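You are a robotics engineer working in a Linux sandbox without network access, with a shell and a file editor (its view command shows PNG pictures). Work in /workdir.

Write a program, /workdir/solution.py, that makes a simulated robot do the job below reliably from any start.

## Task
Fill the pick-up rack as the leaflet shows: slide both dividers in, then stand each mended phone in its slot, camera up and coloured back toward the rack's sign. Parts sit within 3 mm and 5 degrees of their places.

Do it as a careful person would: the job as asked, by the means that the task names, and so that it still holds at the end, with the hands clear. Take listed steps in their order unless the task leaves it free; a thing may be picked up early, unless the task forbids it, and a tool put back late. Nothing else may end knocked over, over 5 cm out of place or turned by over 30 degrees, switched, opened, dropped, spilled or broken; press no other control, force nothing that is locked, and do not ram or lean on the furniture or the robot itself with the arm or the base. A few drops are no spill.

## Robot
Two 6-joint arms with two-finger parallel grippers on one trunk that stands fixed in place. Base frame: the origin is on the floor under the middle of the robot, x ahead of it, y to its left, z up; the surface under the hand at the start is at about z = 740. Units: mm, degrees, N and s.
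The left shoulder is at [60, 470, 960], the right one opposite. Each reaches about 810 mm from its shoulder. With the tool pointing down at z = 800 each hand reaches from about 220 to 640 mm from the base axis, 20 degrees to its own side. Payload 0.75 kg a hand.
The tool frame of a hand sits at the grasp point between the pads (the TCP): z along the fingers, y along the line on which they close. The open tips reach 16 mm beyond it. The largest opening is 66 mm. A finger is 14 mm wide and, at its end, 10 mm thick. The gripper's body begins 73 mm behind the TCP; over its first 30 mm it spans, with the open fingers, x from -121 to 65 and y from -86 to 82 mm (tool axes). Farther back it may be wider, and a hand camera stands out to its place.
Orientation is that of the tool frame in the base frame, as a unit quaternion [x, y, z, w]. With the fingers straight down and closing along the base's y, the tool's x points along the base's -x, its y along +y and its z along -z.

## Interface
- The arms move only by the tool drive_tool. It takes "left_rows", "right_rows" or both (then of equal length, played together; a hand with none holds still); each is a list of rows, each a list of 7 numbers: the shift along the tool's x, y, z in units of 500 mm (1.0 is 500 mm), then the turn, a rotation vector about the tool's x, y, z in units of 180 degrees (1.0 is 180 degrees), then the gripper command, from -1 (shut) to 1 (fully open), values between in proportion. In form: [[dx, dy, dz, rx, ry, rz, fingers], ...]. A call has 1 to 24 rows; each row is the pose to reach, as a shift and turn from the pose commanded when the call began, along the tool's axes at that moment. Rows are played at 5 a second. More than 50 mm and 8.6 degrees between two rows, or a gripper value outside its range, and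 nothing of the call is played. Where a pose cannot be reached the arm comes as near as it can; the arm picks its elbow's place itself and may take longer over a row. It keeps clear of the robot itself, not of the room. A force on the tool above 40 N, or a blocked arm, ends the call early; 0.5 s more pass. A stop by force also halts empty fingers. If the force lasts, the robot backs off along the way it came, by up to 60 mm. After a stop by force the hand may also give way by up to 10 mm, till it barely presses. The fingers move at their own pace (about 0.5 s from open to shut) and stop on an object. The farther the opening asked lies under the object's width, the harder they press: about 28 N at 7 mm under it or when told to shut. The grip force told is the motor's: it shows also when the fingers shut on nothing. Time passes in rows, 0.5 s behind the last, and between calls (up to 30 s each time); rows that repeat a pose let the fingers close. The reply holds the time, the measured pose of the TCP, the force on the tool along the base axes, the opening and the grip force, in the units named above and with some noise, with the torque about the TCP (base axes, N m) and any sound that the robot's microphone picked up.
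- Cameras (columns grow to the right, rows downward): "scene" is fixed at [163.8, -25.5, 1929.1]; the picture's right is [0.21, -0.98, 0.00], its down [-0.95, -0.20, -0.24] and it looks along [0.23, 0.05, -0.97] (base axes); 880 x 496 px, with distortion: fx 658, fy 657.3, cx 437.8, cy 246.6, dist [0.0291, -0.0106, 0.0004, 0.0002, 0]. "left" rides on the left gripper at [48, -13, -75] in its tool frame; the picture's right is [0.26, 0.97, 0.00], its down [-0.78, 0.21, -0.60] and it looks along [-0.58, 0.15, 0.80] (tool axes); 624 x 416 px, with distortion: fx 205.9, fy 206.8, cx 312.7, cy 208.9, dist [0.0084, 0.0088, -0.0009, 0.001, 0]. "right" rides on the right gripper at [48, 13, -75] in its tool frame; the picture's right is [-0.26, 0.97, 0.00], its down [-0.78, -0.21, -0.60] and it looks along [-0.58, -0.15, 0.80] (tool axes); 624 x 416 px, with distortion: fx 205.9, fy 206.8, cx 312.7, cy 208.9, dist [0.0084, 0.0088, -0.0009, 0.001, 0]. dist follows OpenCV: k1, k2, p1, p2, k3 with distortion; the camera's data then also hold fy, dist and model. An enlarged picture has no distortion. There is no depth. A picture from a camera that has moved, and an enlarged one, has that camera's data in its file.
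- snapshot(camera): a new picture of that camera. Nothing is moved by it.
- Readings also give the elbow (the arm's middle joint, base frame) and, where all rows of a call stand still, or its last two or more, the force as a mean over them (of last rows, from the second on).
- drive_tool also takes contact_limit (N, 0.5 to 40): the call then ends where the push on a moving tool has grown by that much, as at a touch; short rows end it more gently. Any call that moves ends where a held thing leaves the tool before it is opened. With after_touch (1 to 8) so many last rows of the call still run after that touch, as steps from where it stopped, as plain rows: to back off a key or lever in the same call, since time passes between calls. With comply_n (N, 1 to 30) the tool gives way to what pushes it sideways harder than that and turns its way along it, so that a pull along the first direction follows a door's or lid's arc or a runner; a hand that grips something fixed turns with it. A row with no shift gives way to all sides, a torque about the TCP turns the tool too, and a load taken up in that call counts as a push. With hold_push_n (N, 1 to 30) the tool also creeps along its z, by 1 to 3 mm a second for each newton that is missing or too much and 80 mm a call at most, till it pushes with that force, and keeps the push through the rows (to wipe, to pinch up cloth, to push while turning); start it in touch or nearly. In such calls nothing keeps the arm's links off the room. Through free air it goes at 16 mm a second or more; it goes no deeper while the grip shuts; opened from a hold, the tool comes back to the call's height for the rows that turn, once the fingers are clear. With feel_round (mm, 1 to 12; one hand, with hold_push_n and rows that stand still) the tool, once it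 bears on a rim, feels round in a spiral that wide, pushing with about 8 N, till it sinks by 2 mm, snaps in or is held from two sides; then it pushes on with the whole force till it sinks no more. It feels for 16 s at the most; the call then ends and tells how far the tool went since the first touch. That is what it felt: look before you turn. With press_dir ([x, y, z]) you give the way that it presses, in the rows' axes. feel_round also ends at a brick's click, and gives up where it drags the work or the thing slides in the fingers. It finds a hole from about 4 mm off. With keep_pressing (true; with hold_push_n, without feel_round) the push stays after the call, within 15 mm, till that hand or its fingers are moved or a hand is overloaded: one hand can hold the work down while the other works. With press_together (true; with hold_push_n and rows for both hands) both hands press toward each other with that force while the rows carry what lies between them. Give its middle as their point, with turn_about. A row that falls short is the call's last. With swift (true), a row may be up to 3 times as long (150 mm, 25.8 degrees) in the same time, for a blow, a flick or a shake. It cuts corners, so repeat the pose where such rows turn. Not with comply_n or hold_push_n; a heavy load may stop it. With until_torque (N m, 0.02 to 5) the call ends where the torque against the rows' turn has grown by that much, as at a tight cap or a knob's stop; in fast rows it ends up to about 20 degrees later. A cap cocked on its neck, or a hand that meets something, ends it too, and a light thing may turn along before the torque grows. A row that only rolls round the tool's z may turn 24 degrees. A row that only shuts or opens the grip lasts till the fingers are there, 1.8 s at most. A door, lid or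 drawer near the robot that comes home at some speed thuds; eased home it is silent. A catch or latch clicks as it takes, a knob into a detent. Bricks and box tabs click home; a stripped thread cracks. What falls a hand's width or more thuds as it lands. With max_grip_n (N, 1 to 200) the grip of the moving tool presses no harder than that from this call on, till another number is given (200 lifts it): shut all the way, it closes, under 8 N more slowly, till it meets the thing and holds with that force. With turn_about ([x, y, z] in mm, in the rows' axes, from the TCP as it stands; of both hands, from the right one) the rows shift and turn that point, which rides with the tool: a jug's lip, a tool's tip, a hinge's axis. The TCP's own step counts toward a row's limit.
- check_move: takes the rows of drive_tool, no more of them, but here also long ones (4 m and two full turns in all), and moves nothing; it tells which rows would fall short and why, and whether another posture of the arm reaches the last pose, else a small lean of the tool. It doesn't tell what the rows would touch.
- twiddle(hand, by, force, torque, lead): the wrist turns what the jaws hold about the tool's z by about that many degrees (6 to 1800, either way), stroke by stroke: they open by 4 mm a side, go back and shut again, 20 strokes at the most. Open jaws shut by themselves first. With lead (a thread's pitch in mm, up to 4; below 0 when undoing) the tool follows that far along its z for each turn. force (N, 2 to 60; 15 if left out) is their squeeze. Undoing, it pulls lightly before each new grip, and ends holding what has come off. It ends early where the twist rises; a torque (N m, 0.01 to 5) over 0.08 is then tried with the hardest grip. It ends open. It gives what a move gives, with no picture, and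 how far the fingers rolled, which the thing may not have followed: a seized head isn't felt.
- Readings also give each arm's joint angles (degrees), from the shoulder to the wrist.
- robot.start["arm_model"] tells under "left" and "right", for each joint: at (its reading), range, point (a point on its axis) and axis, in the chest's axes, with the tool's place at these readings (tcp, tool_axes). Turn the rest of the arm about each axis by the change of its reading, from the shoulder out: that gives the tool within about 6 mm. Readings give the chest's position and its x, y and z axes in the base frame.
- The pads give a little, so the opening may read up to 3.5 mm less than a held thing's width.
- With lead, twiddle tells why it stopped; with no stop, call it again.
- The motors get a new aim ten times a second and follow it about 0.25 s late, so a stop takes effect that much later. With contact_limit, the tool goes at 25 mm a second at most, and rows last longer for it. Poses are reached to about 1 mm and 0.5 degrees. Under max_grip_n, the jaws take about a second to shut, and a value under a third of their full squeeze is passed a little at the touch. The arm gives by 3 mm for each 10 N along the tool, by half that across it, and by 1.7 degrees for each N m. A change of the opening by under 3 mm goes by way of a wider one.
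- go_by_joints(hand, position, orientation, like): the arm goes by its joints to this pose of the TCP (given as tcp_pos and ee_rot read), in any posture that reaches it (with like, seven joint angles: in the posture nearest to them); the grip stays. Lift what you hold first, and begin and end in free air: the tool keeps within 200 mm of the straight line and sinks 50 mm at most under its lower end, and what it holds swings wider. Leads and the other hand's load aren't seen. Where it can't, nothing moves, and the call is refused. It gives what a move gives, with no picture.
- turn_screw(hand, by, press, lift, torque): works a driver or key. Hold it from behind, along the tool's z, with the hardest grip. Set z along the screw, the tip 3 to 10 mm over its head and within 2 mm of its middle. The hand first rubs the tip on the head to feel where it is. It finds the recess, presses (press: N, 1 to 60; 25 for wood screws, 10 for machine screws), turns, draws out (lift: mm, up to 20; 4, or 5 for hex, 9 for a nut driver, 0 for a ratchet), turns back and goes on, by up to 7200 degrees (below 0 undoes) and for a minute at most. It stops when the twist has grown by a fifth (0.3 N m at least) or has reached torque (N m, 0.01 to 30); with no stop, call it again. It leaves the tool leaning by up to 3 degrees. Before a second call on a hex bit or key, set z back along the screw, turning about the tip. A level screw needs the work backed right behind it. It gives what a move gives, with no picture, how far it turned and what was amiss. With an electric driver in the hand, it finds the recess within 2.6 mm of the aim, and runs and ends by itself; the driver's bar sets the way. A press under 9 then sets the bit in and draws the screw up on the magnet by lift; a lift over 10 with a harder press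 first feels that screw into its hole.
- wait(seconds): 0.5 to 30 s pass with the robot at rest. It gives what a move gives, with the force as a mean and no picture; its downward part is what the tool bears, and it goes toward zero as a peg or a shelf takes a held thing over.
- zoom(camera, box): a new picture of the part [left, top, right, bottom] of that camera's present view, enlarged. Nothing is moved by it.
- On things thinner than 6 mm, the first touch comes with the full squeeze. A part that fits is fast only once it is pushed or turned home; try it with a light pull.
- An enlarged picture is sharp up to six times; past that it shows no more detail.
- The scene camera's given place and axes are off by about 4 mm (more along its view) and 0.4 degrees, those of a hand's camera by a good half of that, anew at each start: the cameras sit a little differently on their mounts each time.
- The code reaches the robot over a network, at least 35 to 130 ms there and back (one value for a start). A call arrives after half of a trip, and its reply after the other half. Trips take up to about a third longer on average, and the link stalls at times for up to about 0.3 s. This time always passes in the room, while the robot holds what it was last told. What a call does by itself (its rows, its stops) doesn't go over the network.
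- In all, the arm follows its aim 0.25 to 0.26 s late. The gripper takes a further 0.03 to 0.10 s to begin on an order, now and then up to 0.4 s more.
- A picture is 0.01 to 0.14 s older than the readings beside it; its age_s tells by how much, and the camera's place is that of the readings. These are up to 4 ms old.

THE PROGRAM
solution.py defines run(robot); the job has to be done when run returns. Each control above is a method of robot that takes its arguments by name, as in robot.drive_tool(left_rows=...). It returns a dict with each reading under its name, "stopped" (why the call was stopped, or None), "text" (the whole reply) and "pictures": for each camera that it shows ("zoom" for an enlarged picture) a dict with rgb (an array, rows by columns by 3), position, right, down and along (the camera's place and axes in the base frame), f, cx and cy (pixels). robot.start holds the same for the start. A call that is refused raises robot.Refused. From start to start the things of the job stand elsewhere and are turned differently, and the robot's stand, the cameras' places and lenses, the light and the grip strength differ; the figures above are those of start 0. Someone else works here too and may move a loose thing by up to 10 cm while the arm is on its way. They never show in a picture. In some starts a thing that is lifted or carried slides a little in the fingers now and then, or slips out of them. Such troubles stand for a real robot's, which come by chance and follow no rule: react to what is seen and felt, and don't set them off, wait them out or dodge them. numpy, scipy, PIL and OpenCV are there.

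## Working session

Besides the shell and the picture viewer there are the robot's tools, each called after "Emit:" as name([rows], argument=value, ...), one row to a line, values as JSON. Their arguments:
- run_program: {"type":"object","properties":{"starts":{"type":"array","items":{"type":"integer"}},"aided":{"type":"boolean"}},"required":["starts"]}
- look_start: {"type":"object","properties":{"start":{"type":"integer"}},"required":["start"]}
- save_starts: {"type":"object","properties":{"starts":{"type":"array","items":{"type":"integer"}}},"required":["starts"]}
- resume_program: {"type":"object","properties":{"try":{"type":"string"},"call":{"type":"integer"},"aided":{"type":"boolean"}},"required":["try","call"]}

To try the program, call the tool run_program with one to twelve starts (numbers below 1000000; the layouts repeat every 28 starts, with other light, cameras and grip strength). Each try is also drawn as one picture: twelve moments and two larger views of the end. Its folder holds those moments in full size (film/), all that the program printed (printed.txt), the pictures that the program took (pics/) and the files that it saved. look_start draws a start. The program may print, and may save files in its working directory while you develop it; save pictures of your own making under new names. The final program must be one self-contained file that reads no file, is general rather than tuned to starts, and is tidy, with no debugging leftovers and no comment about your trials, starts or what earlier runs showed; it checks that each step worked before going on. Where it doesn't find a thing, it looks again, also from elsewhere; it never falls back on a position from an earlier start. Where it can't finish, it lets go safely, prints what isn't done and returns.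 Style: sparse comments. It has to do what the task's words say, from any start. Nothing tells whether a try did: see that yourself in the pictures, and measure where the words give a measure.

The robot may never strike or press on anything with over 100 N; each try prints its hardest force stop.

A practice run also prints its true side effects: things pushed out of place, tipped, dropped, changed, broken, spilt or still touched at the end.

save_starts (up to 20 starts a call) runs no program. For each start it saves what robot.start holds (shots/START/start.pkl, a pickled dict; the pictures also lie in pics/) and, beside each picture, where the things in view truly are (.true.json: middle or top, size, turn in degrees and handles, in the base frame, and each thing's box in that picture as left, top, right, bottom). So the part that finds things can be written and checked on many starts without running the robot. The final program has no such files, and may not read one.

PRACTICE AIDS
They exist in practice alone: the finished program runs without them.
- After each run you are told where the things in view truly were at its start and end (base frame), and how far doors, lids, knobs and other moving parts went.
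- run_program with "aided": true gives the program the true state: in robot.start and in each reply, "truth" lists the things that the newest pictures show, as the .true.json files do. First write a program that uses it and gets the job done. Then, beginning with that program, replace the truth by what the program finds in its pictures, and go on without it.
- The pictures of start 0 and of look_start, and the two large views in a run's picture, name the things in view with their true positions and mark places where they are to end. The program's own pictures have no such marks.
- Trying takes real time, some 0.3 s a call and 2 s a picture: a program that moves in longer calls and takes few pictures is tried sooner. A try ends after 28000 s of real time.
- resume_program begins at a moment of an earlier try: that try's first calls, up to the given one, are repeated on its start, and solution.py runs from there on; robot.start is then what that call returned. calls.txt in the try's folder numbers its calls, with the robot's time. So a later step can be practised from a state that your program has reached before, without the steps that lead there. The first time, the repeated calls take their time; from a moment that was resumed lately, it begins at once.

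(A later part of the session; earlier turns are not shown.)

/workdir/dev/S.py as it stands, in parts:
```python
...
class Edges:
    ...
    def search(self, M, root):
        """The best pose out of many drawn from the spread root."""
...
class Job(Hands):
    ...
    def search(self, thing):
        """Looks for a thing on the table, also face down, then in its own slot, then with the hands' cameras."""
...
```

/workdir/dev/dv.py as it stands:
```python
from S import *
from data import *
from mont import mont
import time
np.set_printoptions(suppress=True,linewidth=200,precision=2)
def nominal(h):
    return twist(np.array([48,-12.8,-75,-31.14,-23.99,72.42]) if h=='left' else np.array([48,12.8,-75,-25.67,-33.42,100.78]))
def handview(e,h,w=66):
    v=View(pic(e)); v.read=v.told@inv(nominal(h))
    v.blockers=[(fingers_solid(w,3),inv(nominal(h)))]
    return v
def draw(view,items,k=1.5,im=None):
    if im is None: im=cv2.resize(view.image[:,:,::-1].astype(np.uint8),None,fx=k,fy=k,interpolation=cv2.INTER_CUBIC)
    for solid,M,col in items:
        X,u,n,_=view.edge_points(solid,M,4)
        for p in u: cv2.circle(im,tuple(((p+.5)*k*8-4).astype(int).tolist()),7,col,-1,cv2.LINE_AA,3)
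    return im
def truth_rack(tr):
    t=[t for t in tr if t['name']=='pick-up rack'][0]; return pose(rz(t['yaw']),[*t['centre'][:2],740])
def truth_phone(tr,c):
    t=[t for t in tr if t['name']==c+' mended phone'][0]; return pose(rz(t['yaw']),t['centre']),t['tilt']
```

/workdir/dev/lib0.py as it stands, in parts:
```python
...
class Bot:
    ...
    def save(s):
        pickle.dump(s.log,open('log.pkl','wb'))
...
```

View /workdir/pics/m.png

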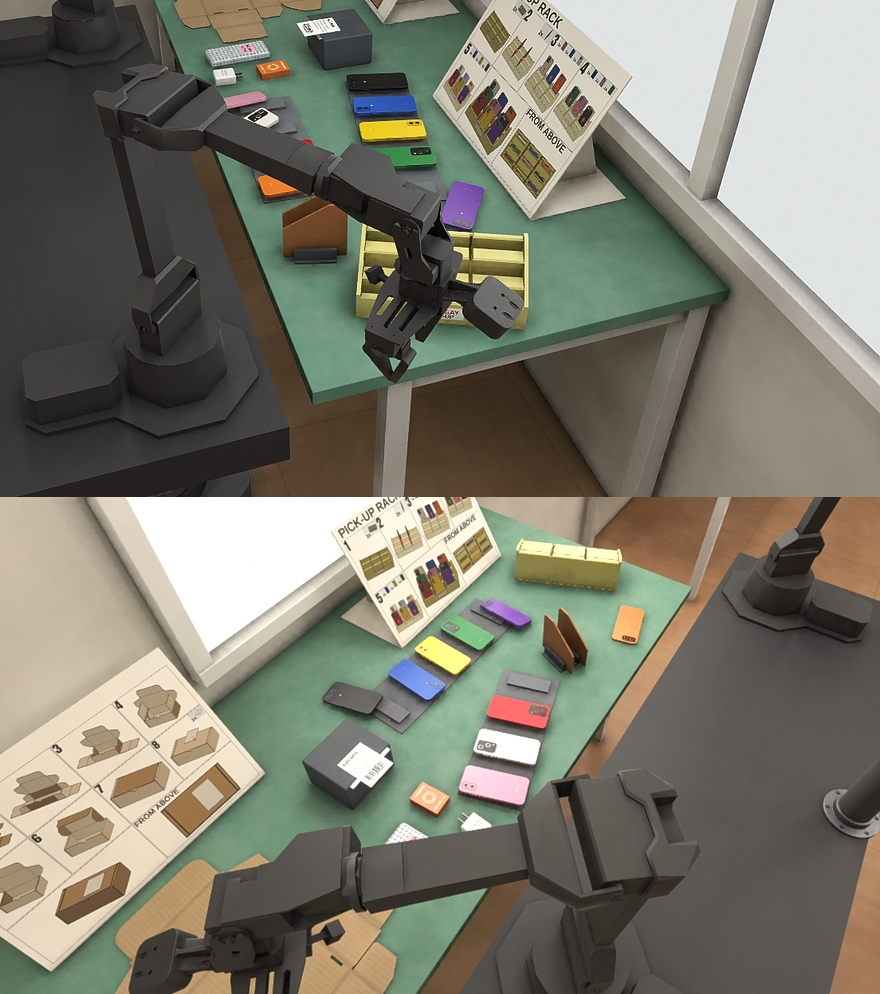

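```bash
cd /workdir; python3 - <<'E'
import json,glob,re
seen={}
for f in sorted(glob.glob('runs/*/pics/000_scene.json'))+sorted(glob.glob('shots/*/pics/000_scene.json')):
    m=re.search(r'start(\d+)|shots/(\d+)',f); n=int(m.group(1) or m.group(2))
    if n in seen: continue
    j=json.load(open(f)); seen[n]=j
for n in sorted(seen):
    j=seen[n]; print(n,n%28,[round(v) for v in j['position']],[round(v,2) for v in j['along']],round(j.get('f',j.get('fx',0))))
E
cat dev/p3_arm.py dev/p7_plan.py
```

```text
0 0 [164, -26, 1929] [0.23, 0.05, -0.97] 658
1 1 [73, -126, 1774] [0.39, 0.12, -0.91] 658
2 2 [104, -62, 1804] [0.28, -0.07, -0.96] 530
3 3 [160, 321, 1792] [0.29, -0.24, -0.93] 460
4 4 [273, 113, 1820] [0.18, -0.18, -0.97] 423
5 5 [203, -334, 1785] [0.19, 0.27, -0.94] 551
6 6 [163, -225, 1819] [0.27, 0.06, -0.96] 548
7 7 [201, 84, 1795] [0.21, -0.08, -0.98] 476
8 8 [-13, 232, 2144] [0.31, -0.2, -0.93] 658
9 9 [135, 94, 1954] [0.2, -0.21, -0.96] 608
10 10 [276, -251, 1833] [0.09, 0.18, -0.98] 535
11 11 [240, -427, 1808] [0.22, 0.31, -0.93] 560
12 12 [143, 72, 2186] [0.2, -0.1, -0.97] 658
13 13 [294, 29, 1809] [0.1, -0.09, -0.99] 452
28 0 [31, -78, 2143] [0.3, 0.08, -0.95] 658
29 1 [273, 22, 1834] [0.12, -0.02, -0.99] 530
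30 2 [72, -23, 1789] [0.31, -0.11, -0.94] 526
32 4 [38, 712, 1699] [0.36, -0.55, -0.75] 448
33 5 [282, -313, 1806] [0.09, 0.25, -0.96] 588
34 6 [92, -525, 2111] [0.25, 0.27, -0.93] 658
36 8 [207, -10, 1864] [0.19, -0.0, -0.98] 560
37 9 [-101, 263, 2226] [0.39, -0.17, -0.91] 658
38 10 [-31, -1408, 1850] [0.25, 0.77, -0.58] 658
39 11 [117, -177, 2185] [0.26, 0.03, -0.97] 658
40 12 [82, 217, 2148] [0.25, -0.23, -0.94] 658
41 13 [265, -93, 1800] [0.15, 0.06, -0.99] 532


# ---------------------------------------------------------------- arm geometry

SIDES = ("left", "right")
SHOULDER = {"left": np.array([60.0, 470, 960]), "right": np.array([60.0, -470, 960])}
MIRROR = {"left": np.array([-1, 1, 1, -1, 1, -1]), "right": np.ones(6)}
UPPER, FORE, HAND, BEND = 305.94, 300.0, 199.7, 11.31


def turns(axis, angles):
    a = np.radians(angles)
    i, j = (axis + 1) % 3, (axis + 2) % 3
    R = np.zeros(np.shape(a) + (3, 3))
    R[..., axis, axis] = 1
    R[..., i, i] = R[..., j, j] = np.cos(a)
    R[..., j, i], R[..., i, j] = np.sin(a), -np.sin(a)
    return R


def links(side, q):
    """Elbow, wrist and tool pose for rows of six joint angles."""
    base = turns(2, q[..., 0])
    elbow = SHOULDER[side] + UPPER * (base @ turns(1, q[..., 1] + BEND))[..., 2]
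    fore = base @ turns(1, q[..., 1] + q[..., 2])
    wrist = elbow + FORE * fore[..., 2]
    T = np.zeros(q.shape[:-1] + (4, 4))
    T[..., :3, :3] = fore @ turns(2, q[..., 3]) @ turns(1, q[..., 4]) @ turns(2, q[..., 5])
    T[..., :3, 3] = wrist + HAND * T[..., :3, 2]
    T[..., 3, 3] = 1
    return elbow, wrist, T


def forward(side, q):
    return links(side, q)[2]


def inverse(side, T):
    """Joint angles with the wrist bent forward; out of reach, the elbow comes out straight."""
    w = T[..., :3, 3] - HAND * T[..., :3, 2] - SHOULDER[side]
    d = np.linalg.norm(w, axis=-1)
    elbow = np.arccos(np.clip((d * d - UPPER ** 2 - FORE ** 2) / (2 * UPPER * FORE), -1, 1))
    lean = np.arccos(w[..., 2] / d) - np.arctan2(FORE * np.sin(elbow), UPPER + FORE * np.cos(elbow))
    swing = np.arctan2(w[..., 1], w[..., 0])
    fore = turns(2, np.degrees(swing)) @ turns(1, np.degrees(lean + elbow))
    M = fore.swapaxes(-1, -2) @ T[..., :3, :3]
    q = [swing, lean, elbow, np.arctan2(M[..., 1, 2], M[..., 0, 2]), np.arccos(np.clip(M[..., 2, 2], -1, 1)),
         np.arctan2(M[..., 2, 1], -M[..., 2, 0])]
    return np.degrees(np.stack(q, -1)) + [0, -BEND, BEND, 0, 0, 0]


LOWEST, HIGHEST = np.array([-120, -95, 24, -168, 14, -169]), np.array([120, 68, 165, 168, 121, 169])
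OPEN, PAD_X, TIP = 66.0, 3.5, 16.2
RAILS = [np.array([(x, y, z) for y, xs in ((0, (-38, 33)), (end, (-22, 22))) for x in xs for z in (-100, -73)])
         for end in (-82, 82)]
BODY = [box(33, 66, -29, 29, -97, -69), box(-41, 33, -24, 24, -130, -83), box(-120, -41, -32, 32, -140, -90),
        box(-38, 38, -42, 42, -165, -130)]
Hand = namedtuple("Hand", "solid fingers body")


@lru_cache(None)
def hand_model(opening):
    levels = (PAD_X - 6, PAD_X + 6, 3.5, TIP), (-27, 27, 28, -46), (-24, 24, 29, -73)
    tips, roots = ([np.array([(level[i], side * (opening / 2 + k * level[2]), level[3])
                              for i in (0, 1) for k in (0, 1) for level in pair]) for side in (-1, 1)]
                   for pair in (levels[:2], levels[1:]))
    body = [lattice(piece, 30) for piece in roots + BODY] + [lattice(piece, (12, 40, 30)) for piece in RAILS]
    return Hand(Solid(tips + roots + RAILS + BODY), np.vstack([lattice(piece, (20, 30, 9)) for piece in tips]),
                np.vstack(body))


def strain(q):
    """How awkward postures are; infinite beyond the joints' ranges."""
    room = np.minimum(q - LOWEST, HIGHEST - q)
    cost = (np.clip(1 - room / [20, 9, 36, 25, 16, 25], 0, 1) ** 2) @ [3, 5, 50, 3, 4, 3]
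    return np.where((room >= 0).all(-1), cost, np.inf)


# ---------------------------------------------------------------- grasps and paths

Grasp = namedtuple("Grasp", "G width opening cost final", defaults=[False])
STANDOFF, BONE = 70.0, 42.0
TIPS = box(PAD_X - 5, PAD_X + 5, -34, 34, TIP, TIP)[::2]
SOLES = box(-6, PAD_X + 5, -40, 40, TIP, TIP)[::2]
HEELS = np.array([(x, side * y, TIP) for x in (PAD_X - 5, PAD_X + 5) for side in (-1, 1) for y in (38, 43)])
PADS = shift(PAD_X, 0, TIP - 6)


def flat_grasp(angle, x, y, flip, cost=0.0):
    """Across a phone's thickness, with the fingertips at x, y; angle 0 comes from the camera end."""
    return Grasp(pose(rz(angle) @ rx(90) @ rz(flip), (x, y, 0)) @ shift(-PAD_X, 0, -TIP), 8.0, 32.0, cost)


def edge_grasp(angle, y, flip, cost=0.0):
    """Across a phone's width; angle 0 comes from the camera end, 90 from the back."""
    return Grasp(pose(rx(90 + angle) @ rz(90 + flip), (0, y, 0)) @ shift(-PAD_X, 0, 9 - TIP), 59.0, OPEN, cost)


RELAYS = [flat_grasp(angle * side, x * side, y, flip, cost) for angle, x, y, cost, sides in (
    (180, 0, -22, 0.5, [1]), (180, 0, -38, 1.5, [1]), (0, 0, 26, 2, [1]), (0, 0, 38, 3, [1]),
    (150, -3, -24, 1, [1, -1]), (125, -5, -32, 1.5, [1, -1]), (90, 0, -32, 2, [1, -1]), (90, 0, 0, 1.5, [1, -1]),
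    (90, 0, 32, 3, [1, -1]), (55, -5, 32, 3, [1, -1])) for side in sides for flip in (0, 180)]
FINALS = [flat_grasp(angle, -0.25 * angle, y, flip, abs(angle) / 10 + cost) for angle in range(-70, 71, 10)
          for y, cost in ((38, 0), (47, 3), (51, 8)) for flip in (0, 180)]
FINALS += [edge_grasp(angle, 46, flip, 9 + abs(angle) / 10) for angle in range(-40, 41, 10) for flip in (0, 180)]
TAKES = RELAYS + [grasp._replace(final=True) for grasp in FINALS]
TAKE_COSTS = np.array([8 + grasp.cost for grasp in TAKES])
DIVIDER_GRASPS = [Grasp(pose(rx(180 + angle) @ rz(90 + flip), (0, 21, 83 + abs(angle) / 10)) @ shift(-PAD_X, 0, -TIP),
                        3.0, 26.0, abs(angle) / 10 + max(angle, 0) / 10 + cost, True)
                  for angle in range(-60, 61, 10) for flip, cost in ((0, 6), (180, 0))]
WALL_GRASPS = [Grasp(pose(ry(180 + angle) @ rz(flip), (x, 0, abs(angle) / 12 - 10)) @ shift(-PAD_X, 0, -TIP),
                     12.2, 30.0, abs(angle) / 10 + abs(x) / 20)
               for angle in range(-30, 31, 15) for x in (0, -70, 70) for flip in (0, 180)]
TOP_OPTIONS = np.array(list(product(*(np.unique(np.outer([1, -1], values)) for values in (
    (0, 10, 20, 30, 40, 47, 53), (0, 14, 28, 42, 49), (0, 4, 8, 13))), (0, 180))))
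TOP_FRAMES = np.array([pose(ry(roll)) @ edge_grasp(90 + tilt, y, flip).G for tilt, y, roll, flip in TOP_OPTIONS])


def bite(G):
    """How far down a lying phone's sides the higher fingertip reaches."""
    depth = 4 + np.sign(G[..., 2:3, 2]) * apply(G, TIPS)[..., 2]
    return depth.reshape(*G.shape[:-2], 2, 2).max(-2).min(-1)


def top_grasps(T):
    """Grasps across the width of a lying phone that keep the fingertips off what it lies on."""
    G = pose(ry(0 if T[2, 2] > 0 else 180)) @ TOP_FRAMES
    tilt, y, roll, _ = TOP_OPTIONS.T
    bottom = T[2, 3] + T[2, 1] * G[:, 1, 3] - 4 - 30 * abs(T[2, 0])
    floor = bottom - np.clip(bottom - TABLE - 4, -0.4, 5.5)
    tool = T @ G
    deeper = np.minimum((floor - apply(tool, SOLES)[..., 2].min(1)) / np.minimum(tool[:, 2, 2], -0.1), 3)
    G[:, :3, 3] += deeper[:, None] * G[:, :3, 2]
    cost = (tilt / 18) ** 2 + (y / 14) ** 2 + abs(roll) / 2 + 2 * np.clip(7.5 - bite(G), 0, 9)
    return [Grasp(G[k], 59.0, OPEN, cost[k]) for k in np.flatnonzero((bite(G) > 3.8) & (tool[:, 2, 2] < -0.4))]


def squared(G):
    """Shut fingers bring a thing to their middle and turn it flat against their pads."""
    axis = np.round(G[:3, 1]) @ G[:3, :3]
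    turn = PADS @ pose(rot(np.degrees(np.cross(axis, [0, 1, 0])))) @ inv(PADS)
    held = turn @ inv(G)
    held[1, 3] = 0
    return inv(held)


def hand_gap(solid, T, opening, spare=8):
    """Room between a solid and a hand at these poses; the hand's body is given more to spare."""
    hand = hand_model(round(opening))
    return np.minimum(solid.distance(apply(T, hand.fingers)).min(-1),
                      solid.distance(apply(T, hand.body)).min(-1) - spare)


def overlap(solid, grasp):
    """How far back from a grasp the fingers are clear of the thing, whatever their opening."""
    back = np.arange(0, STANDOFF, 2)
    T = grasp.G @ np.array([shift(z=-d) for d in back])
    gap = solid.distance(apply(T, hand_model(round(grasp.width / 2)).fingers)).min(-1)
    return back[gap < 4].max(initial=0) + 2


def meeting_costs(giver, wanted):
    """What it costs to pass a phone on to each wanted one of TAKES; infinite where the hands have no room."""
    gap = np.zeros(len(TAKES))
    for opening in {taker.opening for taker in TAKES}:
        group = np.flatnonzero(wanted & [taker.opening == opening for taker in TAKES])
        gap[group] = np.inf
        for back in 0, 30, 60:
            T = inv(giver.G) @ np.array([taker.G for taker in TAKES])[group]
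            for mine, theirs, where in (giver.opening, opening, T), (opening, giver.opening, inv(T)):
                room = hand_gap(hand_model(round(mine)).solid, where @ shift(z=-back), theirs)
                gap[group] = np.minimum(gap[group], room)
            group = group[gap[group] > 6]
    return np.where(gap > 6, TAKE_COSTS + np.clip(16 - gap, 0, 10) / 2, np.inf)


@lru_cache(None)
def relay_table():
    return np.array([meeting_costs(giver, np.ones(len(TAKES), bool)) for giver in RELAYS])


def costs_to_go(final_costs):
    """For each giving hand, the cost from each of TAKES in the other hand to a phone that is seated."""
    count = len(RELAYS)
    in_left, in_right = np.full(len(TAKES), np.inf), np.r_[np.full(count, np.inf), final_costs]
    for _ in range(2):
        in_left[:count] = (relay_table() + in_right).min(1)
        in_right[:count] = (relay_table() + in_left).min(1)
    return {"left": in_right, "right": in_left}


def bone_points(bones):
    share = np.linspace(0, 1, 8)[:, None]
    return (bones[..., :-1, None, :] * (1 - share) + bones[..., 1:, None, :] * share).reshape(*bones.shape[:-2], -1, 3)


def arm_pieces(arm, q=None, opening=None):
    q = arm.q if q is None else q
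    ball = box(-1, 1, -1, 1, -1, 1) * 0.8 * BONE
    bones = arm.bones(q)
    hand = hand_model(round(arm.width if opening is None else opening))
    return [apply(arm.tool(q), piece) for piece in hand.solid.corners] + \
        [np.vstack([a + ball, b + ball]) for a, b in zip(bones[:-1], bones[1:])]


def arm_gap(world, arm, q, opening, grasp=None, load=None, spare=8):
    T = arm.tool(q)
    gap = np.minimum(hand_gap(world, T, opening, spare), world.distance(bone_points(arm.bones(q))).min(-1) - BONE)
    if load:
        gap = np.minimum(gap, world.distance(apply(T @ inv(grasp.G), load.hull_points)).min(-1))
    return gap


def duration(a, b):
    return (abs(b - a) / [5, 5, 6, 9, 8, 9]).max(-1) + 0.02 * abs(b - a).sum(-1)


def way_points(arm, ends, rng):
    """Postures above and behind both ends of a move, and random ones between those."""
    nodes = list(ends)
    for T in arm.tool(ends):
        out = unit((T[:3, 3] - SHOULDER[arm.side]) * [1, 1, 0])
        for up, back, pitch in product((0, 45, 100, 170), (0, 60, 140), (0, 15, 35)):
            nodes.append(arm.joints(pose(rot(np.cross(out, [0, 0, pitch])) @ T[:3, :3],
                                         T[:3, 3] - back * out + [0, 0, up])))
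    a, b = np.array(nodes)[rng.integers(len(nodes), size=(2, 80))]
    nodes = np.vstack([nodes[2:], a + rng.random((80, 6)) * (b - a)])
    return nodes[np.isfinite(strain(nodes))]


def shortest_route(nodes, cost, clear):
    """From the first node to the second. Only the legs of promising routes are checked."""
    checked = set()
    while len(checked) < 600:
        length, previous = dijkstra(cost, indices=1, return_predecessors=True)
        if not np.isfinite(length[0]):
            break
        route = [0]
        while route[-1] != 1:
            route.append(previous[route[-1]])
        fresh = [leg for leg in map(frozenset, zip(route, route[1:])) if leg not in checked]
        if not fresh:
            return nodes[route[1:]]
        checked.add(fresh[0])
        i, j = fresh[0]
        q = subdivide(nodes[[i, j]], 1.5)
        if not (clear(q[::5]).all() and clear(q).all()):
            cost[i, j] = cost[j, i] = np.inf
    return None


def find_path(world, arm, goal, safe_area, rng):
    """Joint angles from where the arm is to the goal, clear of the world. A load keeps over the safe area."""
    def gaps(q):
        return arm_gap(world, arm, q, max(arm.width, arm.opening), arm.grasp, arm.load)

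    def clear(q):
        away = np.linalg.norm(arm.tool(q)[:, None, :3, 3] - end_places, axis=2) + abs(q[:, None] - ends).max(2)
        return gaps(q) > np.minimum(margin, (np.minimum(end_gaps - 1.5, 0.7 * end_gaps) + 0.1 * away).min(1))

    ends = np.array([arm.q, goal])
    end_gaps, end_places = gaps(ends), arm.tool(ends)[:, :3, 3]
    for margin in 25, 25, 20, 15:
        nodes = way_points(arm, ends, rng)
        nodes = np.vstack([ends, nodes[clear(nodes)]])
        cost = duration(nodes[:, None], nodes) + 1
        if arm.load:
            at = (arm.tool((nodes[:, None] + nodes) / 2) @ inv(arm.grasp.G))[..., :3, 3]
            cost *= 1 + safe_area.distance(at).clip(0) / 40
        route = shortest_route(nodes, cost, clear)
        if route is not None:
            return route
    raise Trouble(f"no clear way for the {arm.side} arm")
```

Emit:
save_starts(starts=[28,29,30,31,32,33,34,35,36,37,38,39,40,41,56,57,58,59,60,61])

```text
shots/28: start.pkl, pics/000_scene.true.json, pics/000_right.true.json, pics/000_left.true.json
shots/29: start.pkl, pics/000_scene.true.json, pics/000_right.true.json, pics/000_left.true.json
shots/30: start.pkl, pics/000_scene.true.json, pics/000_right.true.json, pics/000_left.true.json
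shots/31: start.pkl, pics/000_scene.true.json, pics/000_right.true.json, pics/000_left.true.json
shots/32: start.pkl, pics/000_scene.true.json, pics/000_right.true.json, pics/000_left.true.json
shots/33: start.pkl, pics/000_scene.true.json, pics/000_right.true.json, pics/000_left.true.json
shots/34: start.pkl, pics/000_scene.true.json, pics/000_right.true.json, pics/000_left.true.json
shots/35: start.pkl, pics/000_scene.true.json, pics/000_right.true.json, pics/000_left.true.json
shots/36: start.pkl, pics/000_scene.true.json, pics/000_right.true.json, pics/000_left.true.json
shots/37: start.pkl, pics/000_scene.true.json, pics/000_right.true.json, pics/000_left.true.json
shots/38: start.pkl, pics/000_scene.true.json, pics/000_right.true.json, pics/000_left.true.json
shots/39: start.pkl, pics/000_scene.true.json, pics/000_right.true.json, pics/000_left.true.json
shots/40: start.pkl, pics/000_scene.true.json, pics/000_right.true.json, pics/000_left.true.json
shots/41: start.pkl, pics/000_scene.true.json, pics/000_right.true.json, pics/000_left.true.json
shots/56: start.pkl, pics/000_scene.true.json, pics/000_right.true.json, pics/000_left.true.json
shots/57: start.pkl, pics/000_scene.true.json, pics/000_right.true.json, pics/000_left.true.json
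shots/58: start.pkl, pics/000_scene.true.json, pics/000_right.true.json, pics/000_left.true.json
shots/59: start.pkl, pics/000_scene.true.json, pics/000_right.true.json, pics/000_left.true.json
shots/60: start.pkl, pics/000_scene.true.json, pics/000_right.true.json, pics/000_left.true.json
shots/61: start.pkl, pics/000_scene.true.json, pics/000_right.true.json, pics/000_left.true.json
```

Emit:
save_starts(starts=[62,63,64,65,66,67,68,69,84,85,86,87,88,89,90,91,92,93,94,95])

```text
shots/62: start.pkl, pics/000_scene.true.json, pics/000_right.true.json, pics/000_left.true.json
shots/63: start.pkl, pics/000_scene.true.json, pics/000_right.true.json, pics/000_left.true.json
shots/64: start.pkl, pics/000_scene.true.json, pics/000_right.true.json, pics/000_left.true.json
shots/65: start.pkl, pics/000_scene.true.json, pics/000_right.true.json, pics/000_left.true.json
shots/66: start.pkl, pics/000_scene.true.json, pics/000_right.true.json, pics/000_left.true.json
shots/67: start.pkl, pics/000_scene.true.json, pics/000_right.true.json, pics/000_left.true.json
shots/68: start.pkl, pics/000_scene.true.json, pics/000_right.true.json, pics/000_left.true.json
shots/69: start.pkl, pics/000_scene.true.json, pics/000_right.true.json, pics/000_left.true.json
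shots/84: start.pkl, pics/000_scene.true.json, pics/000_right.true.json, pics/000_left.true.json
shots/85: start.pkl, pics/000_scene.true.json, pics/000_right.true.json, pics/000_left.true.json
shots/86: start.pkl, pics/000_scene.true.json, pics/000_right.true.json, pics/000_left.true.json
shots/87: start.pkl, pics/000_scene.true.json, pics/000_right.true.json, pics/000_left.true.json
shots/88: start.pkl, pics/000_scene.true.json, pics/000_right.true.json, pics/000_left.true.json
shots/89: start.pkl, pics/000_scene.true.json, pics/000_right.true.json, pics/000_left.true.json
shots/90: start.pkl, pics/000_scene.true.json, pics/000_right.true.json, pics/000_left.true.json
shots/91: start.pkl, pics/000_scene.true.json, pics/000_right.true.json, pics/000_left.true.json
shots/92: start.pkl, pics/000_scene.true.json, pics/000_right.true.json, pics/000_left.true.json
shots/93: start.pkl, pics/000_scene.true.json, pics/000_right.true.json, pics/000_left.true.json
shots/94: start.pkl, pics/000_scene.true.json, pics/000_right.true.json, pics/000_left.true.json
shots/95: start.pkl, pics/000_scene.true.json, pics/000_right.true.json, pics/000_left.true.json
```

Emit:
save_starts(starts=[96,97,112,113,114,115,116,117,118,119,120,121,122,123,124,125,140,141,142,143])

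```text
shots/96: start.pkl, pics/000_scene.true.json, pics/000_right.true.json, pics/000_left.true.json
shots/97: start.pkl, pics/000_scene.true.json, pics/000_right.true.json, pics/000_left.true.json
shots/112: start.pkl, pics/000_scene.true.json, pics/000_right.true.json, pics/000_left.true.json
shots/113: start.pkl, pics/000_scene.true.json, pics/000_right.true.json, pics/000_left.true.json
shots/114: start.pkl, pics/000_scene.true.json, pics/000_right.true.json, pics/000_left.true.json
shots/115: start.pkl, pics/000_scene.true.json, pics/000_right.true.json, pics/000_left.true.json
shots/116: start.pkl, pics/000_scene.true.json, pics/000_right.true.json, pics/000_left.true.json
shots/117: start.pkl, pics/000_scene.true.json, pics/000_right.true.json, pics/000_left.true.json
shots/118: start.pkl, pics/000_scene.true.json, pics/000_right.true.json, pics/000_left.true.json
shots/119: start.pkl, pics/000_scene.true.json, pics/000_right.true.json, pics/000_left.true.json
shots/120: start.pkl, pics/000_scene.true.json, pics/000_right.true.json, pics/000_left.true.json
shots/121: start.pkl, pics/000_scene.true.json, pics/000_right.true.json, pics/000_left.true.json
shots/122: start.pkl, pics/000_scene.true.json, pics/000_right.true.json, pics/000_left.true.json
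shots/123: start.pkl, pics/000_scene.true.json, pics/000_right.true.json, pics/000_left.true.json
shots/124: start.pkl, pics/000_scene.true.json, pics/000_right.true.json, pics/000_left.true.json
shots/125: start.pkl, pics/000_scene.true.json, pics/000_right.true.json, pics/000_left.true.json
shots/140: start.pkl, pics/000_scene.true.json, pics/000_right.true.json, pics/000_left.true.json
shots/141: start.pkl, pics/000_scene.true.json, pics/000_right.true.json, pics/000_left.true.json
shots/142: start.pkl, pics/000_scene.true.json, pics/000_right.true.json, pics/000_left.true.json
shots/143: start.pkl, pics/000_scene.true.json, pics/000_right.true.json, pics/000_left.true.json
```

Emit:
save_starts(starts=[144,145,146,147,148,149,150,151,152,153,168,169,170,171,172,173,174,175,176,177])

```text
shots/144: start.pkl, pics/000_scene.true.json, pics/000_right.true.json, pics/000_left.true.json
shots/145: start.pkl, pics/000_scene.true.json, pics/000_right.true.json, pics/000_left.true.json
shots/146: start.pkl, pics/000_scene.true.json, pics/000_right.true.json, pics/000_left.true.json
shots/147: start.pkl, pics/000_scene.true.json, pics/000_right.true.json, pics/000_left.true.json
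shots/148: start.pkl, pics/000_scene.true.json, pics/000_right.true.json, pics/000_left.true.json
shots/149: start.pkl, pics/000_scene.true.json, pics/000_right.true.json, pics/000_left.true.json
shots/150: start.pkl, pics/000_scene.true.json, pics/000_right.true.json, pics/000_left.true.json
shots/151: start.pkl, pics/000_scene.true.json, pics/000_right.true.json, pics/000_left.true.json
shots/152: start.pkl, pics/000_scene.true.json, pics/000_right.true.json, pics/000_left.true.json
shots/153: start.pkl, pics/000_scene.true.json, pics/000_right.true.json, pics/000_left.true.json
shots/168: start.pkl, pics/000_scene.true.json, pics/000_right.true.json, pics/000_left.true.json
shots/169: start.pkl, pics/000_scene.true.json, pics/000_right.true.json, pics/000_left.true.json
shots/170: start.pkl, pics/000_scene.true.json, pics/000_right.true.json, pics/000_left.true.json
shots/171: start.pkl, pics/000_scene.true.json, pics/000_right.true.json, pics/000_left.true.json
shots/172: start.pkl, pics/000_scene.true.json, pics/000_right.true.json, pics/000_left.true.json
shots/173: start.pkl, pics/000_scene.true.json, pics/000_right.true.json, pics/000_left.true.json
shots/174: start.pkl, pics/000_scene.true.json, pics/000_right.true.json, pics/000_left.true.json
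shots/175: start.pkl, pics/000_scene.true.json, pics/000_right.true.json, pics/000_left.true.json
shots/176: start.pkl, pics/000_scene.true.json, pics/000_right.true.json, pics/000_left.true.json
shots/177: start.pkl, pics/000_scene.true.json, pics/000_right.true.json, pics/000_left.true.json
```

```bash
cd /workdir; python3 - <<'E'
import json,glob,re
import numpy as np
rows=[]
for f in glob.glob('shots/*/pics/000_scene.json'):
    n=int(f.split('/')[1]); j=json.load(open(f))
    t=json.load(open(f.replace('.json','.true.json')))
    t=t if isinstance(t,list) else t.get('things',t)
    names=[a['name'] for a in t]
    rows.append((j['along'][2],n,j,sum('mended' in a for a in names),'pick-up rack' in names))
rows.sort(key=lambda r:-r[0])
print(len(rows))
for a,n,j,k,r in rows[:42]:
    print(n,n%28,[round(v) for v in j['position']],[round(v,2) for v in j['along']],round(j.get('f',j.get('fx',0))),k,r)
P=np.array([r[2]['position'] for r in rows[42:]]); print(P.min(0),P.max(0))
E
```

```text
94
38 10 [-31, -1408, 1850] [0.25, 0.77, -0.58] 658 9 True
58 2 [190, -875, 1397] [0.24, 0.77, -0.59] 658 9 True
140 0 [223, -695, 1459] [0.23, 0.73, -0.64] 658 9 True
171 3 [90, 718, 1498] [0.34, -0.66, -0.67] 447 9 True
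124 12 [262, -762, 1516] [0.16, 0.67, -0.72] 658 9 True
32 4 [38, 712, 1699] [0.36, -0.55, -0.75] 448 9 True
174 6 [118, 315, 1944] [0.29, -0.37, -0.88] 561 9 True
89 5 [109, -280, 1773] [0.37, 0.26, -0.89] 658 9 True
117 5 [-23, -340, 2092] [0.38, 0.22, -0.9] 658 9 True
118 6 [-50, -409, 2094] [0.38, 0.19, -0.91] 658 9 True
37 9 [-101, 263, 2226] [0.39, -0.17, -0.91] 658 9 True
177 9 [98, 270, 1918] [0.24, -0.35, -0.91] 621 9 True
57 1 [53, -357, 2095] [0.31, 0.29, -0.91] 658 9 True
1 1 [73, -126, 1774] [0.39, 0.12, -0.91] 658 9 True
173 5 [-29, -302, 2098] [0.36, 0.17, -0.92] 658 9 True
66 10 [88, -463, 2108] [0.24, 0.31, -0.92] 658 9 True
168 0 [101, -132, 1786] [0.36, 0.17, -0.92] 658 9 True
119 7 [-69, 175, 2068] [0.37, -0.12, -0.92] 658 9 True
91 7 [130, -137, 1754] [0.33, 0.2, -0.92] 658 9 True
95 11 [-7, -264, 2140] [0.38, 0.1, -0.92] 658 9 True
94 10 [53, -126, 1792] [0.38, 0.08, -0.92] 617 9 True
141 1 [215, -281, 1784] [0.22, 0.31, -0.93] 658 9 True
3 3 [160, 321, 1792] [0.29, -0.24, -0.93] 460 9 True
11 11 [240, -427, 1808] [0.22, 0.31, -0.93] 560 9 True
147 7 [-42, -71, 2079] [0.37, 0.09, -0.93] 658 9 True
8 8 [-13, 232, 2144] [0.31, -0.2, -0.93] 658 9 True
34 6 [92, -525, 2111] [0.25, 0.27, -0.93] 658 9 True
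68 12 [92, 330, 2121] [0.22, -0.29, -0.93] 614 9 True
175 7 [79, 144, 1752] [0.33, -0.14, -0.93] 498 9 True
65 9 [71, -153, 1773] [0.36, 0.0, -0.93] 593 9 True
69 13 [79, -26, 1751] [0.35, 0.0, -0.94] 580 9 True
143 3 [142, -219, 1793] [0.26, 0.23, -0.94] 633 9 True
115 3 [201, 292, 1812] [0.2, -0.28, -0.94] 434 9 True
40 12 [82, 217, 2148] [0.25, -0.23, -0.94] 658 9 True
153 13 [5, 104, 2094] [0.31, -0.12, -0.94] 658 9 True
116 4 [170, -255, 1808] [0.29, 0.17, -0.94] 658 9 True
31 3 [182, 287, 1808] [0.26, -0.21, -0.94] 456 9 True
30 2 [72, -23, 1789] [0.31, -0.11, -0.94] 526 9 True
5 5 [203, -334, 1785] [0.19, 0.27, -0.94] 551 9 True
149 9 [149, 239, 2102] [0.17, -0.28, -0.95] 658 9 True
145 5 [38, -203, 2136] [0.31, 0.1, -0.95] 658 9 True
67 11 [30, -174, 2159] [0.32, 0.03, -0.95] 658 9 True
[  16.1 -361.4 1745.9] [ 293.6  278.6 2209.2]
```

```bash
cd /workdir; python3 - <<'E'
from PIL import Image
m=Image.new('RGB',(1760,1490))
for k,n in enumerate((38,58,140,171,124,32)):
    m.paste(Image.open(f'shots/{n}/pics/000_scene.png'),(880*(k%2),497*(k//2)))
m.save('pics/m.png')
E
```

```text
(no output)
```

View /workdir/pics/m.png

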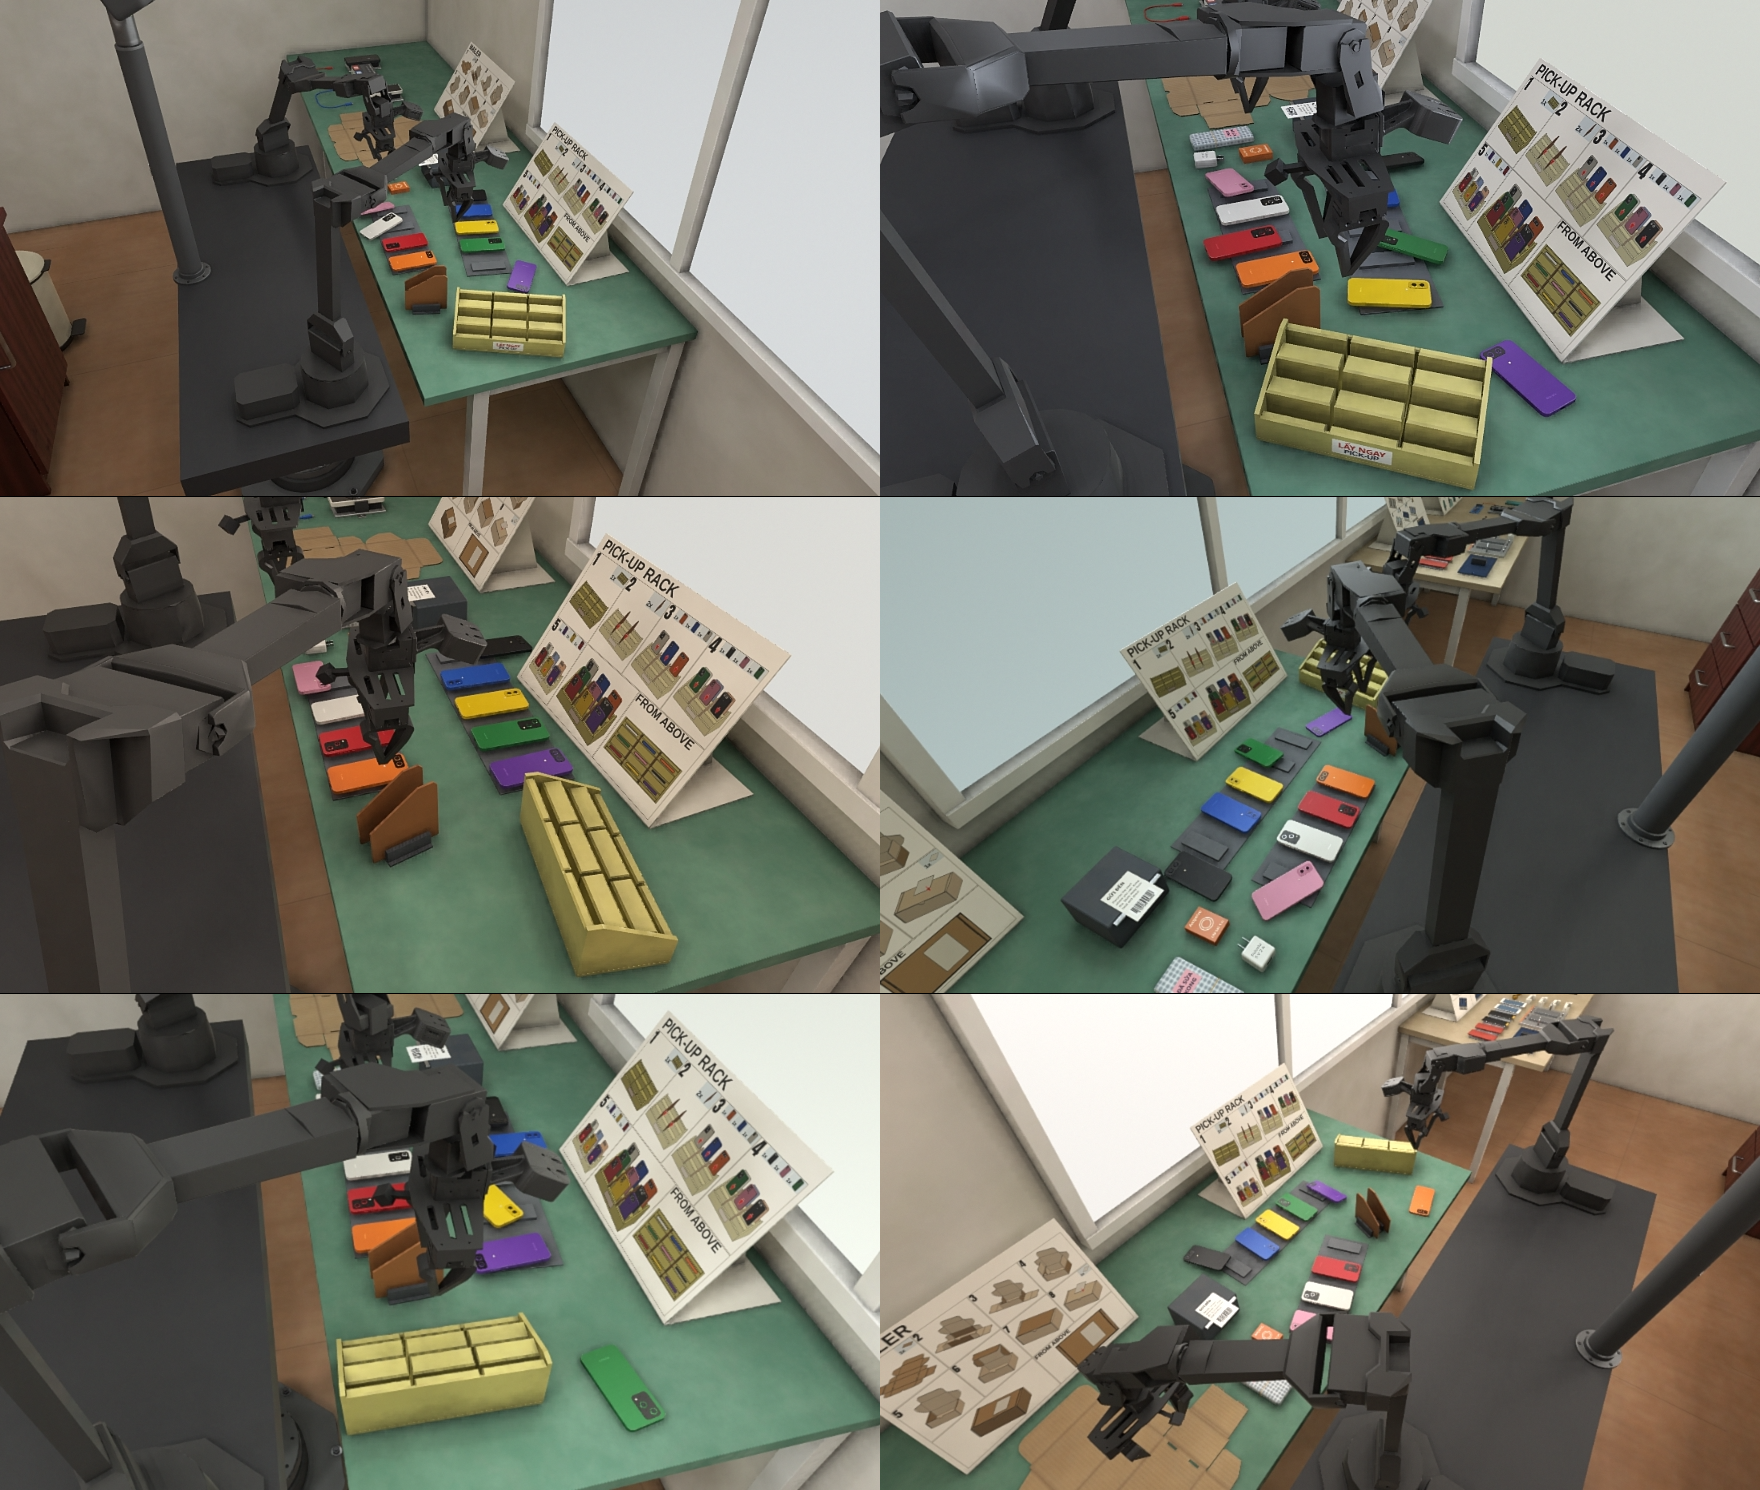

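```bash
cd /workdir/dev; python3 - <<'E'
import json
for n in (58,171):
    t=json.load(open(f'../shots/{n}/pics/000_scene.true.json'))
    t=t if isinstance(t,list) else t.get('things',t)
    for a in t:
        if 'phone' not in a['name']: print({k:v for k,v in a.items() if k not in('box','handles')})
    print()
E
cat rp.py; cat fake.py | head -80; cat t17.py
```

```text
{'name': 'pick-up rack', 'centre': [407.0, -388.0, 788.0], 'size': [258.0, 116.0, 97.0], 'yaw': -33.0, 'tilt': 0, 'foot_top_z': [740.0, 837.0]}
{'name': 'rack divider', 'centre': [338.0, -192.0, 796.0], 'size': [3.0, 105.0, 104.0], 'yaw': -93.0, 'tilt': 2, 'foot_top_z': [744.0, 848.0]}
{'name': 'rack divider', 'centre': [336.0, -232.0, 796.0], 'size': [3.0, 105.0, 104.0], 'yaw': -93.0, 'tilt': 2, 'foot_top_z': [744.0, 848.0]}
{'name': 'divider stand', 'centre': [337.0, -214.0, 752.0], 'size': [72.0, 70.0, 24.0], 'yaw': -93.0, 'tilt': 0, 'foot_top_z': [740.0, 764.0]}
{'name': 'charger', 'centre': [328.0, 334.0, 750.0], 'size': [38.0, 60.0, 21.0], 'yaw': -94.0, 'tilt': 0, 'foot_top_z': [740.0, 761.0]}

{'name': 'pick-up rack', 'centre': [512.0, -281.0, 788.0], 'size': [258.0, 116.0, 97.0], 'yaw': 171.0, 'tilt': 0, 'foot_top_z': [740.0, 837.0]}
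{'name': 'rack divider', 'centre': [332.0, -85.0, 796.0], 'size': [3.0, 105.0, 104.0], 'yaw': -113.0, 'tilt': 2, 'foot_top_z': [744.0, 848.0]}
{'name': 'rack divider', 'centre': [317.0, -122.0, 796.0], 'size': [3.0, 105.0, 104.0], 'yaw': -113.0, 'tilt': 2, 'foot_top_z': [744.0, 848.0]}
{'name': 'divider stand', 'centre': [324.0, -105.0, 752.0], 'size': [72.0, 70.0, 24.0], 'yaw': -113.0, 'tilt': 0, 'foot_top_z': [740.0, 764.0]}

from replay import *
import sys
ims=[]
for a in sys.argv[1:]:
    d,ns=a.split(':'); d=d if '_' in d else '016_start'+d
    for e in entries(d):
        if str(e['n']) in ns.split(','):
            v=view_of(d,e); f=refit(v,e); s=solid_of(e)
            print(d,e['n'],'old %.2f new %.2f'%(e['fit'][1],f.quality),untwist(inv(e['fit'][0])@f.M),'sd',np.sqrt(np.diag(inv(f.information+inv(e['args'][1]@e['args'][1].T)))))
            im=draw(v,[(s,e['fit'][0],(255,0,0)),(s,f.M,(0,0,255))],1); cv2.putText(im,str(e['n']),(5,20),0,.7,(0,0,255),2); ims.append(im)
mont(ims,'/workdir/pics/m.png',3,640)
"""Kinematic stand-in: perfect arms, perfect looks."""
from dv import *
import S, json, glob, pickle
def truth(s):
    T={}
    for f in sorted(glob.glob(f'/workdir/shots/{s}/pics/*.true.json')):
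        for t in json.load(open(f))['things']: T[t['name'],tuple(t.get('centre',()))]=t
    return list(T.values())
class Fake:
    class Refused(Exception): pass
    def __init__(s,n):
        s.start=pickle.load(open(f'/workdir/shots/{n}/start.pkl','rb')); s.state={k:v for k,v in s.start.items() if k!='pictures'}; s.state['stopped']=None; s.rows=0; s.calls=0
        s.T={h:pose(Rotation.from_quat(s.start[h+'_ee_rot']).as_matrix(),s.start[h+'_tcp_pos']) for h in SIDES}
    def drive_tool(s,**k):
        for h in SIDES:
            rows=k.get(h+'_rows')
            if rows:
                R=np.array(rows)[:,:6]*([500]*3+[180]*3); P=[np.eye(4)]+[twist(r) for r in R]
                assert len(rows)<=24
                for a,b in zip(P,P[1:]):
                    d=apart(a,b); assert d[0]<50 and d[1]<8.6,d
                s.T[h]=s.T[h]@P[-1]; s.rows+=len(rows); s.calls+=1
                s.state[h+'_tcp_pos']=s.T[h][:3,3]; s.state[h+'_ee_rot']=Rotation.from_matrix(s.T[h][:3,:3]).as_quat()
                s.state[h+'_joint angles']=np.insert(inverse(h,s.T[h])*MIRROR[h],2,0)
                s.state[h+'_gripper_width']=max((rows[-1][6]+1)*33,s.held.get(h,0) if rows[-1][6]<-0.9 else 0)
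        return s.state
    def go_by_joints(s,hand,position,orientation,like): s.T[hand]=pose(Rotation.from_quat(orientation).as_matrix(),position); return s.state
    held={}
def make(n,rng=None):
    r=Fake(n); j=Job(r); b=j.bench; tr=truth(n)
    for a in j.arms: a.lag[:]=0; j.rig.anchor(a); a.learn_lag=lambda *x:None
    b.rack.expect(truth_rack(tr))
    for t in b.phones:
        try: P,tilt=truth_phone(tr,t.colour)
        except IndexError: continue
        if tilt>1:
            e=[x for x in tr if x['name']==t.colour+' mended phone'][0]; dz=e['foot_top_z'][1]-e['foot_top_z'][0]-8
            P=P@pose(rx(tilt) if abs(dz-125*np.sin(np.radians(tilt)))<abs(dz-59*np.sin(np.radians(tilt))) else ry(tilt))
        t.expect(P)
    D=[pose(rz(t['yaw']),[*t['centre'][:2],744]) for t in tr if t['name']=='rack divider']
    for t,T,x in zip(b.dividers,D,(-GROOVE_X,GROOVE_X)): t.expect(T); t.place=shift(x,0,GROOVE_FLOOR)
    v=View(r.start['pictures']['scene']); v.image*=TopView(v).white_balance(); top=TopView(v)
    b.survey_table(top); b.survey_printer(top)
    b.overview=lambda *a:None; b.survey_ground=lambda t:None; j.look=lambda *a,**k:(None,SimpleNamespace(M=None)); S.camera_end=lambda *a:2; j.inspect_load=lambda *a,**k:None; j.go_beside=lambda t:None; b.note=lambda *a:None; j.view_divider=lambda t:None; j.review=lambda t:(j.go_in_front(0),setattr(t,"seat",t.place),setattr(t,"checked",True),t.expect(b.rack.pose@t.place))
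    co=j.close_on
    def close_on(arm,thing,grasp,look): r.held[arm.side]=grasp.width; co(arm,thing,grasp,look)
    j.close_on=close_on
    return j,r
from fake import *
import sys,builtins
S.print=lambda *a,**k:None
for n in map(int,sys.argv[1:]):
    j,r=make(n); t0=time.time(); out=[]
    for a in j.arms: j.park(a,860)
    ho=j.hand_over; cnt=[0]
    def h(*a): cnt[0]+=1; return ho(*a)
    j.hand_over=h
    goal=j.handier_pose()
    if goal is not None:
        out.append('slide %s'%untwist(pose(rz(heading(goal)-heading(j.rack.pose)),goal[:3,3]-j.rack.pose[:3,3]))[[0,1,5]].round()); j.recover=lambda:[j.park(a) for a in j.arms]; j.draw_rack_near()
    for t in sum(j.steps(),[]):
        if t.pose is None: out.append('?'); continue
        cnt[0]=0
        try: j.place(t); out.append(str(cnt[0])+'E'*(j.right.grasp.width>20))
        except Trouble as e:
            import traceback; fr=traceback.extract_tb(e.__traceback__)
            out.append('[%s: %s @%s]'%(t.name,e,'>'.join(f.name for f in fr[1:] if f.name not in('h',))))
            for a in j.arms: a.load=None; a.q=a.aim=a.joints(PARK[a.side]); r.T[a.side]=PARK[a.side]; r.state[a.side+'_joint angles']=np.insert(a.q*MIRROR[a.side],2,0); r.state[a.side+'_tcp_pos']=PARK[a.side][:3,3]; r.state[a.side+'_ee_rot']=Rotation.from_matrix(PARK[a.side][:3,:3]).as_quat()
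            t.expect(j.rack.pose@t.place); t.seat=t.place
    print(n,' '.join(out),'rows',r.rows,'calls',r.calls,'cpu',round(time.time()-t0),flush=True)
```

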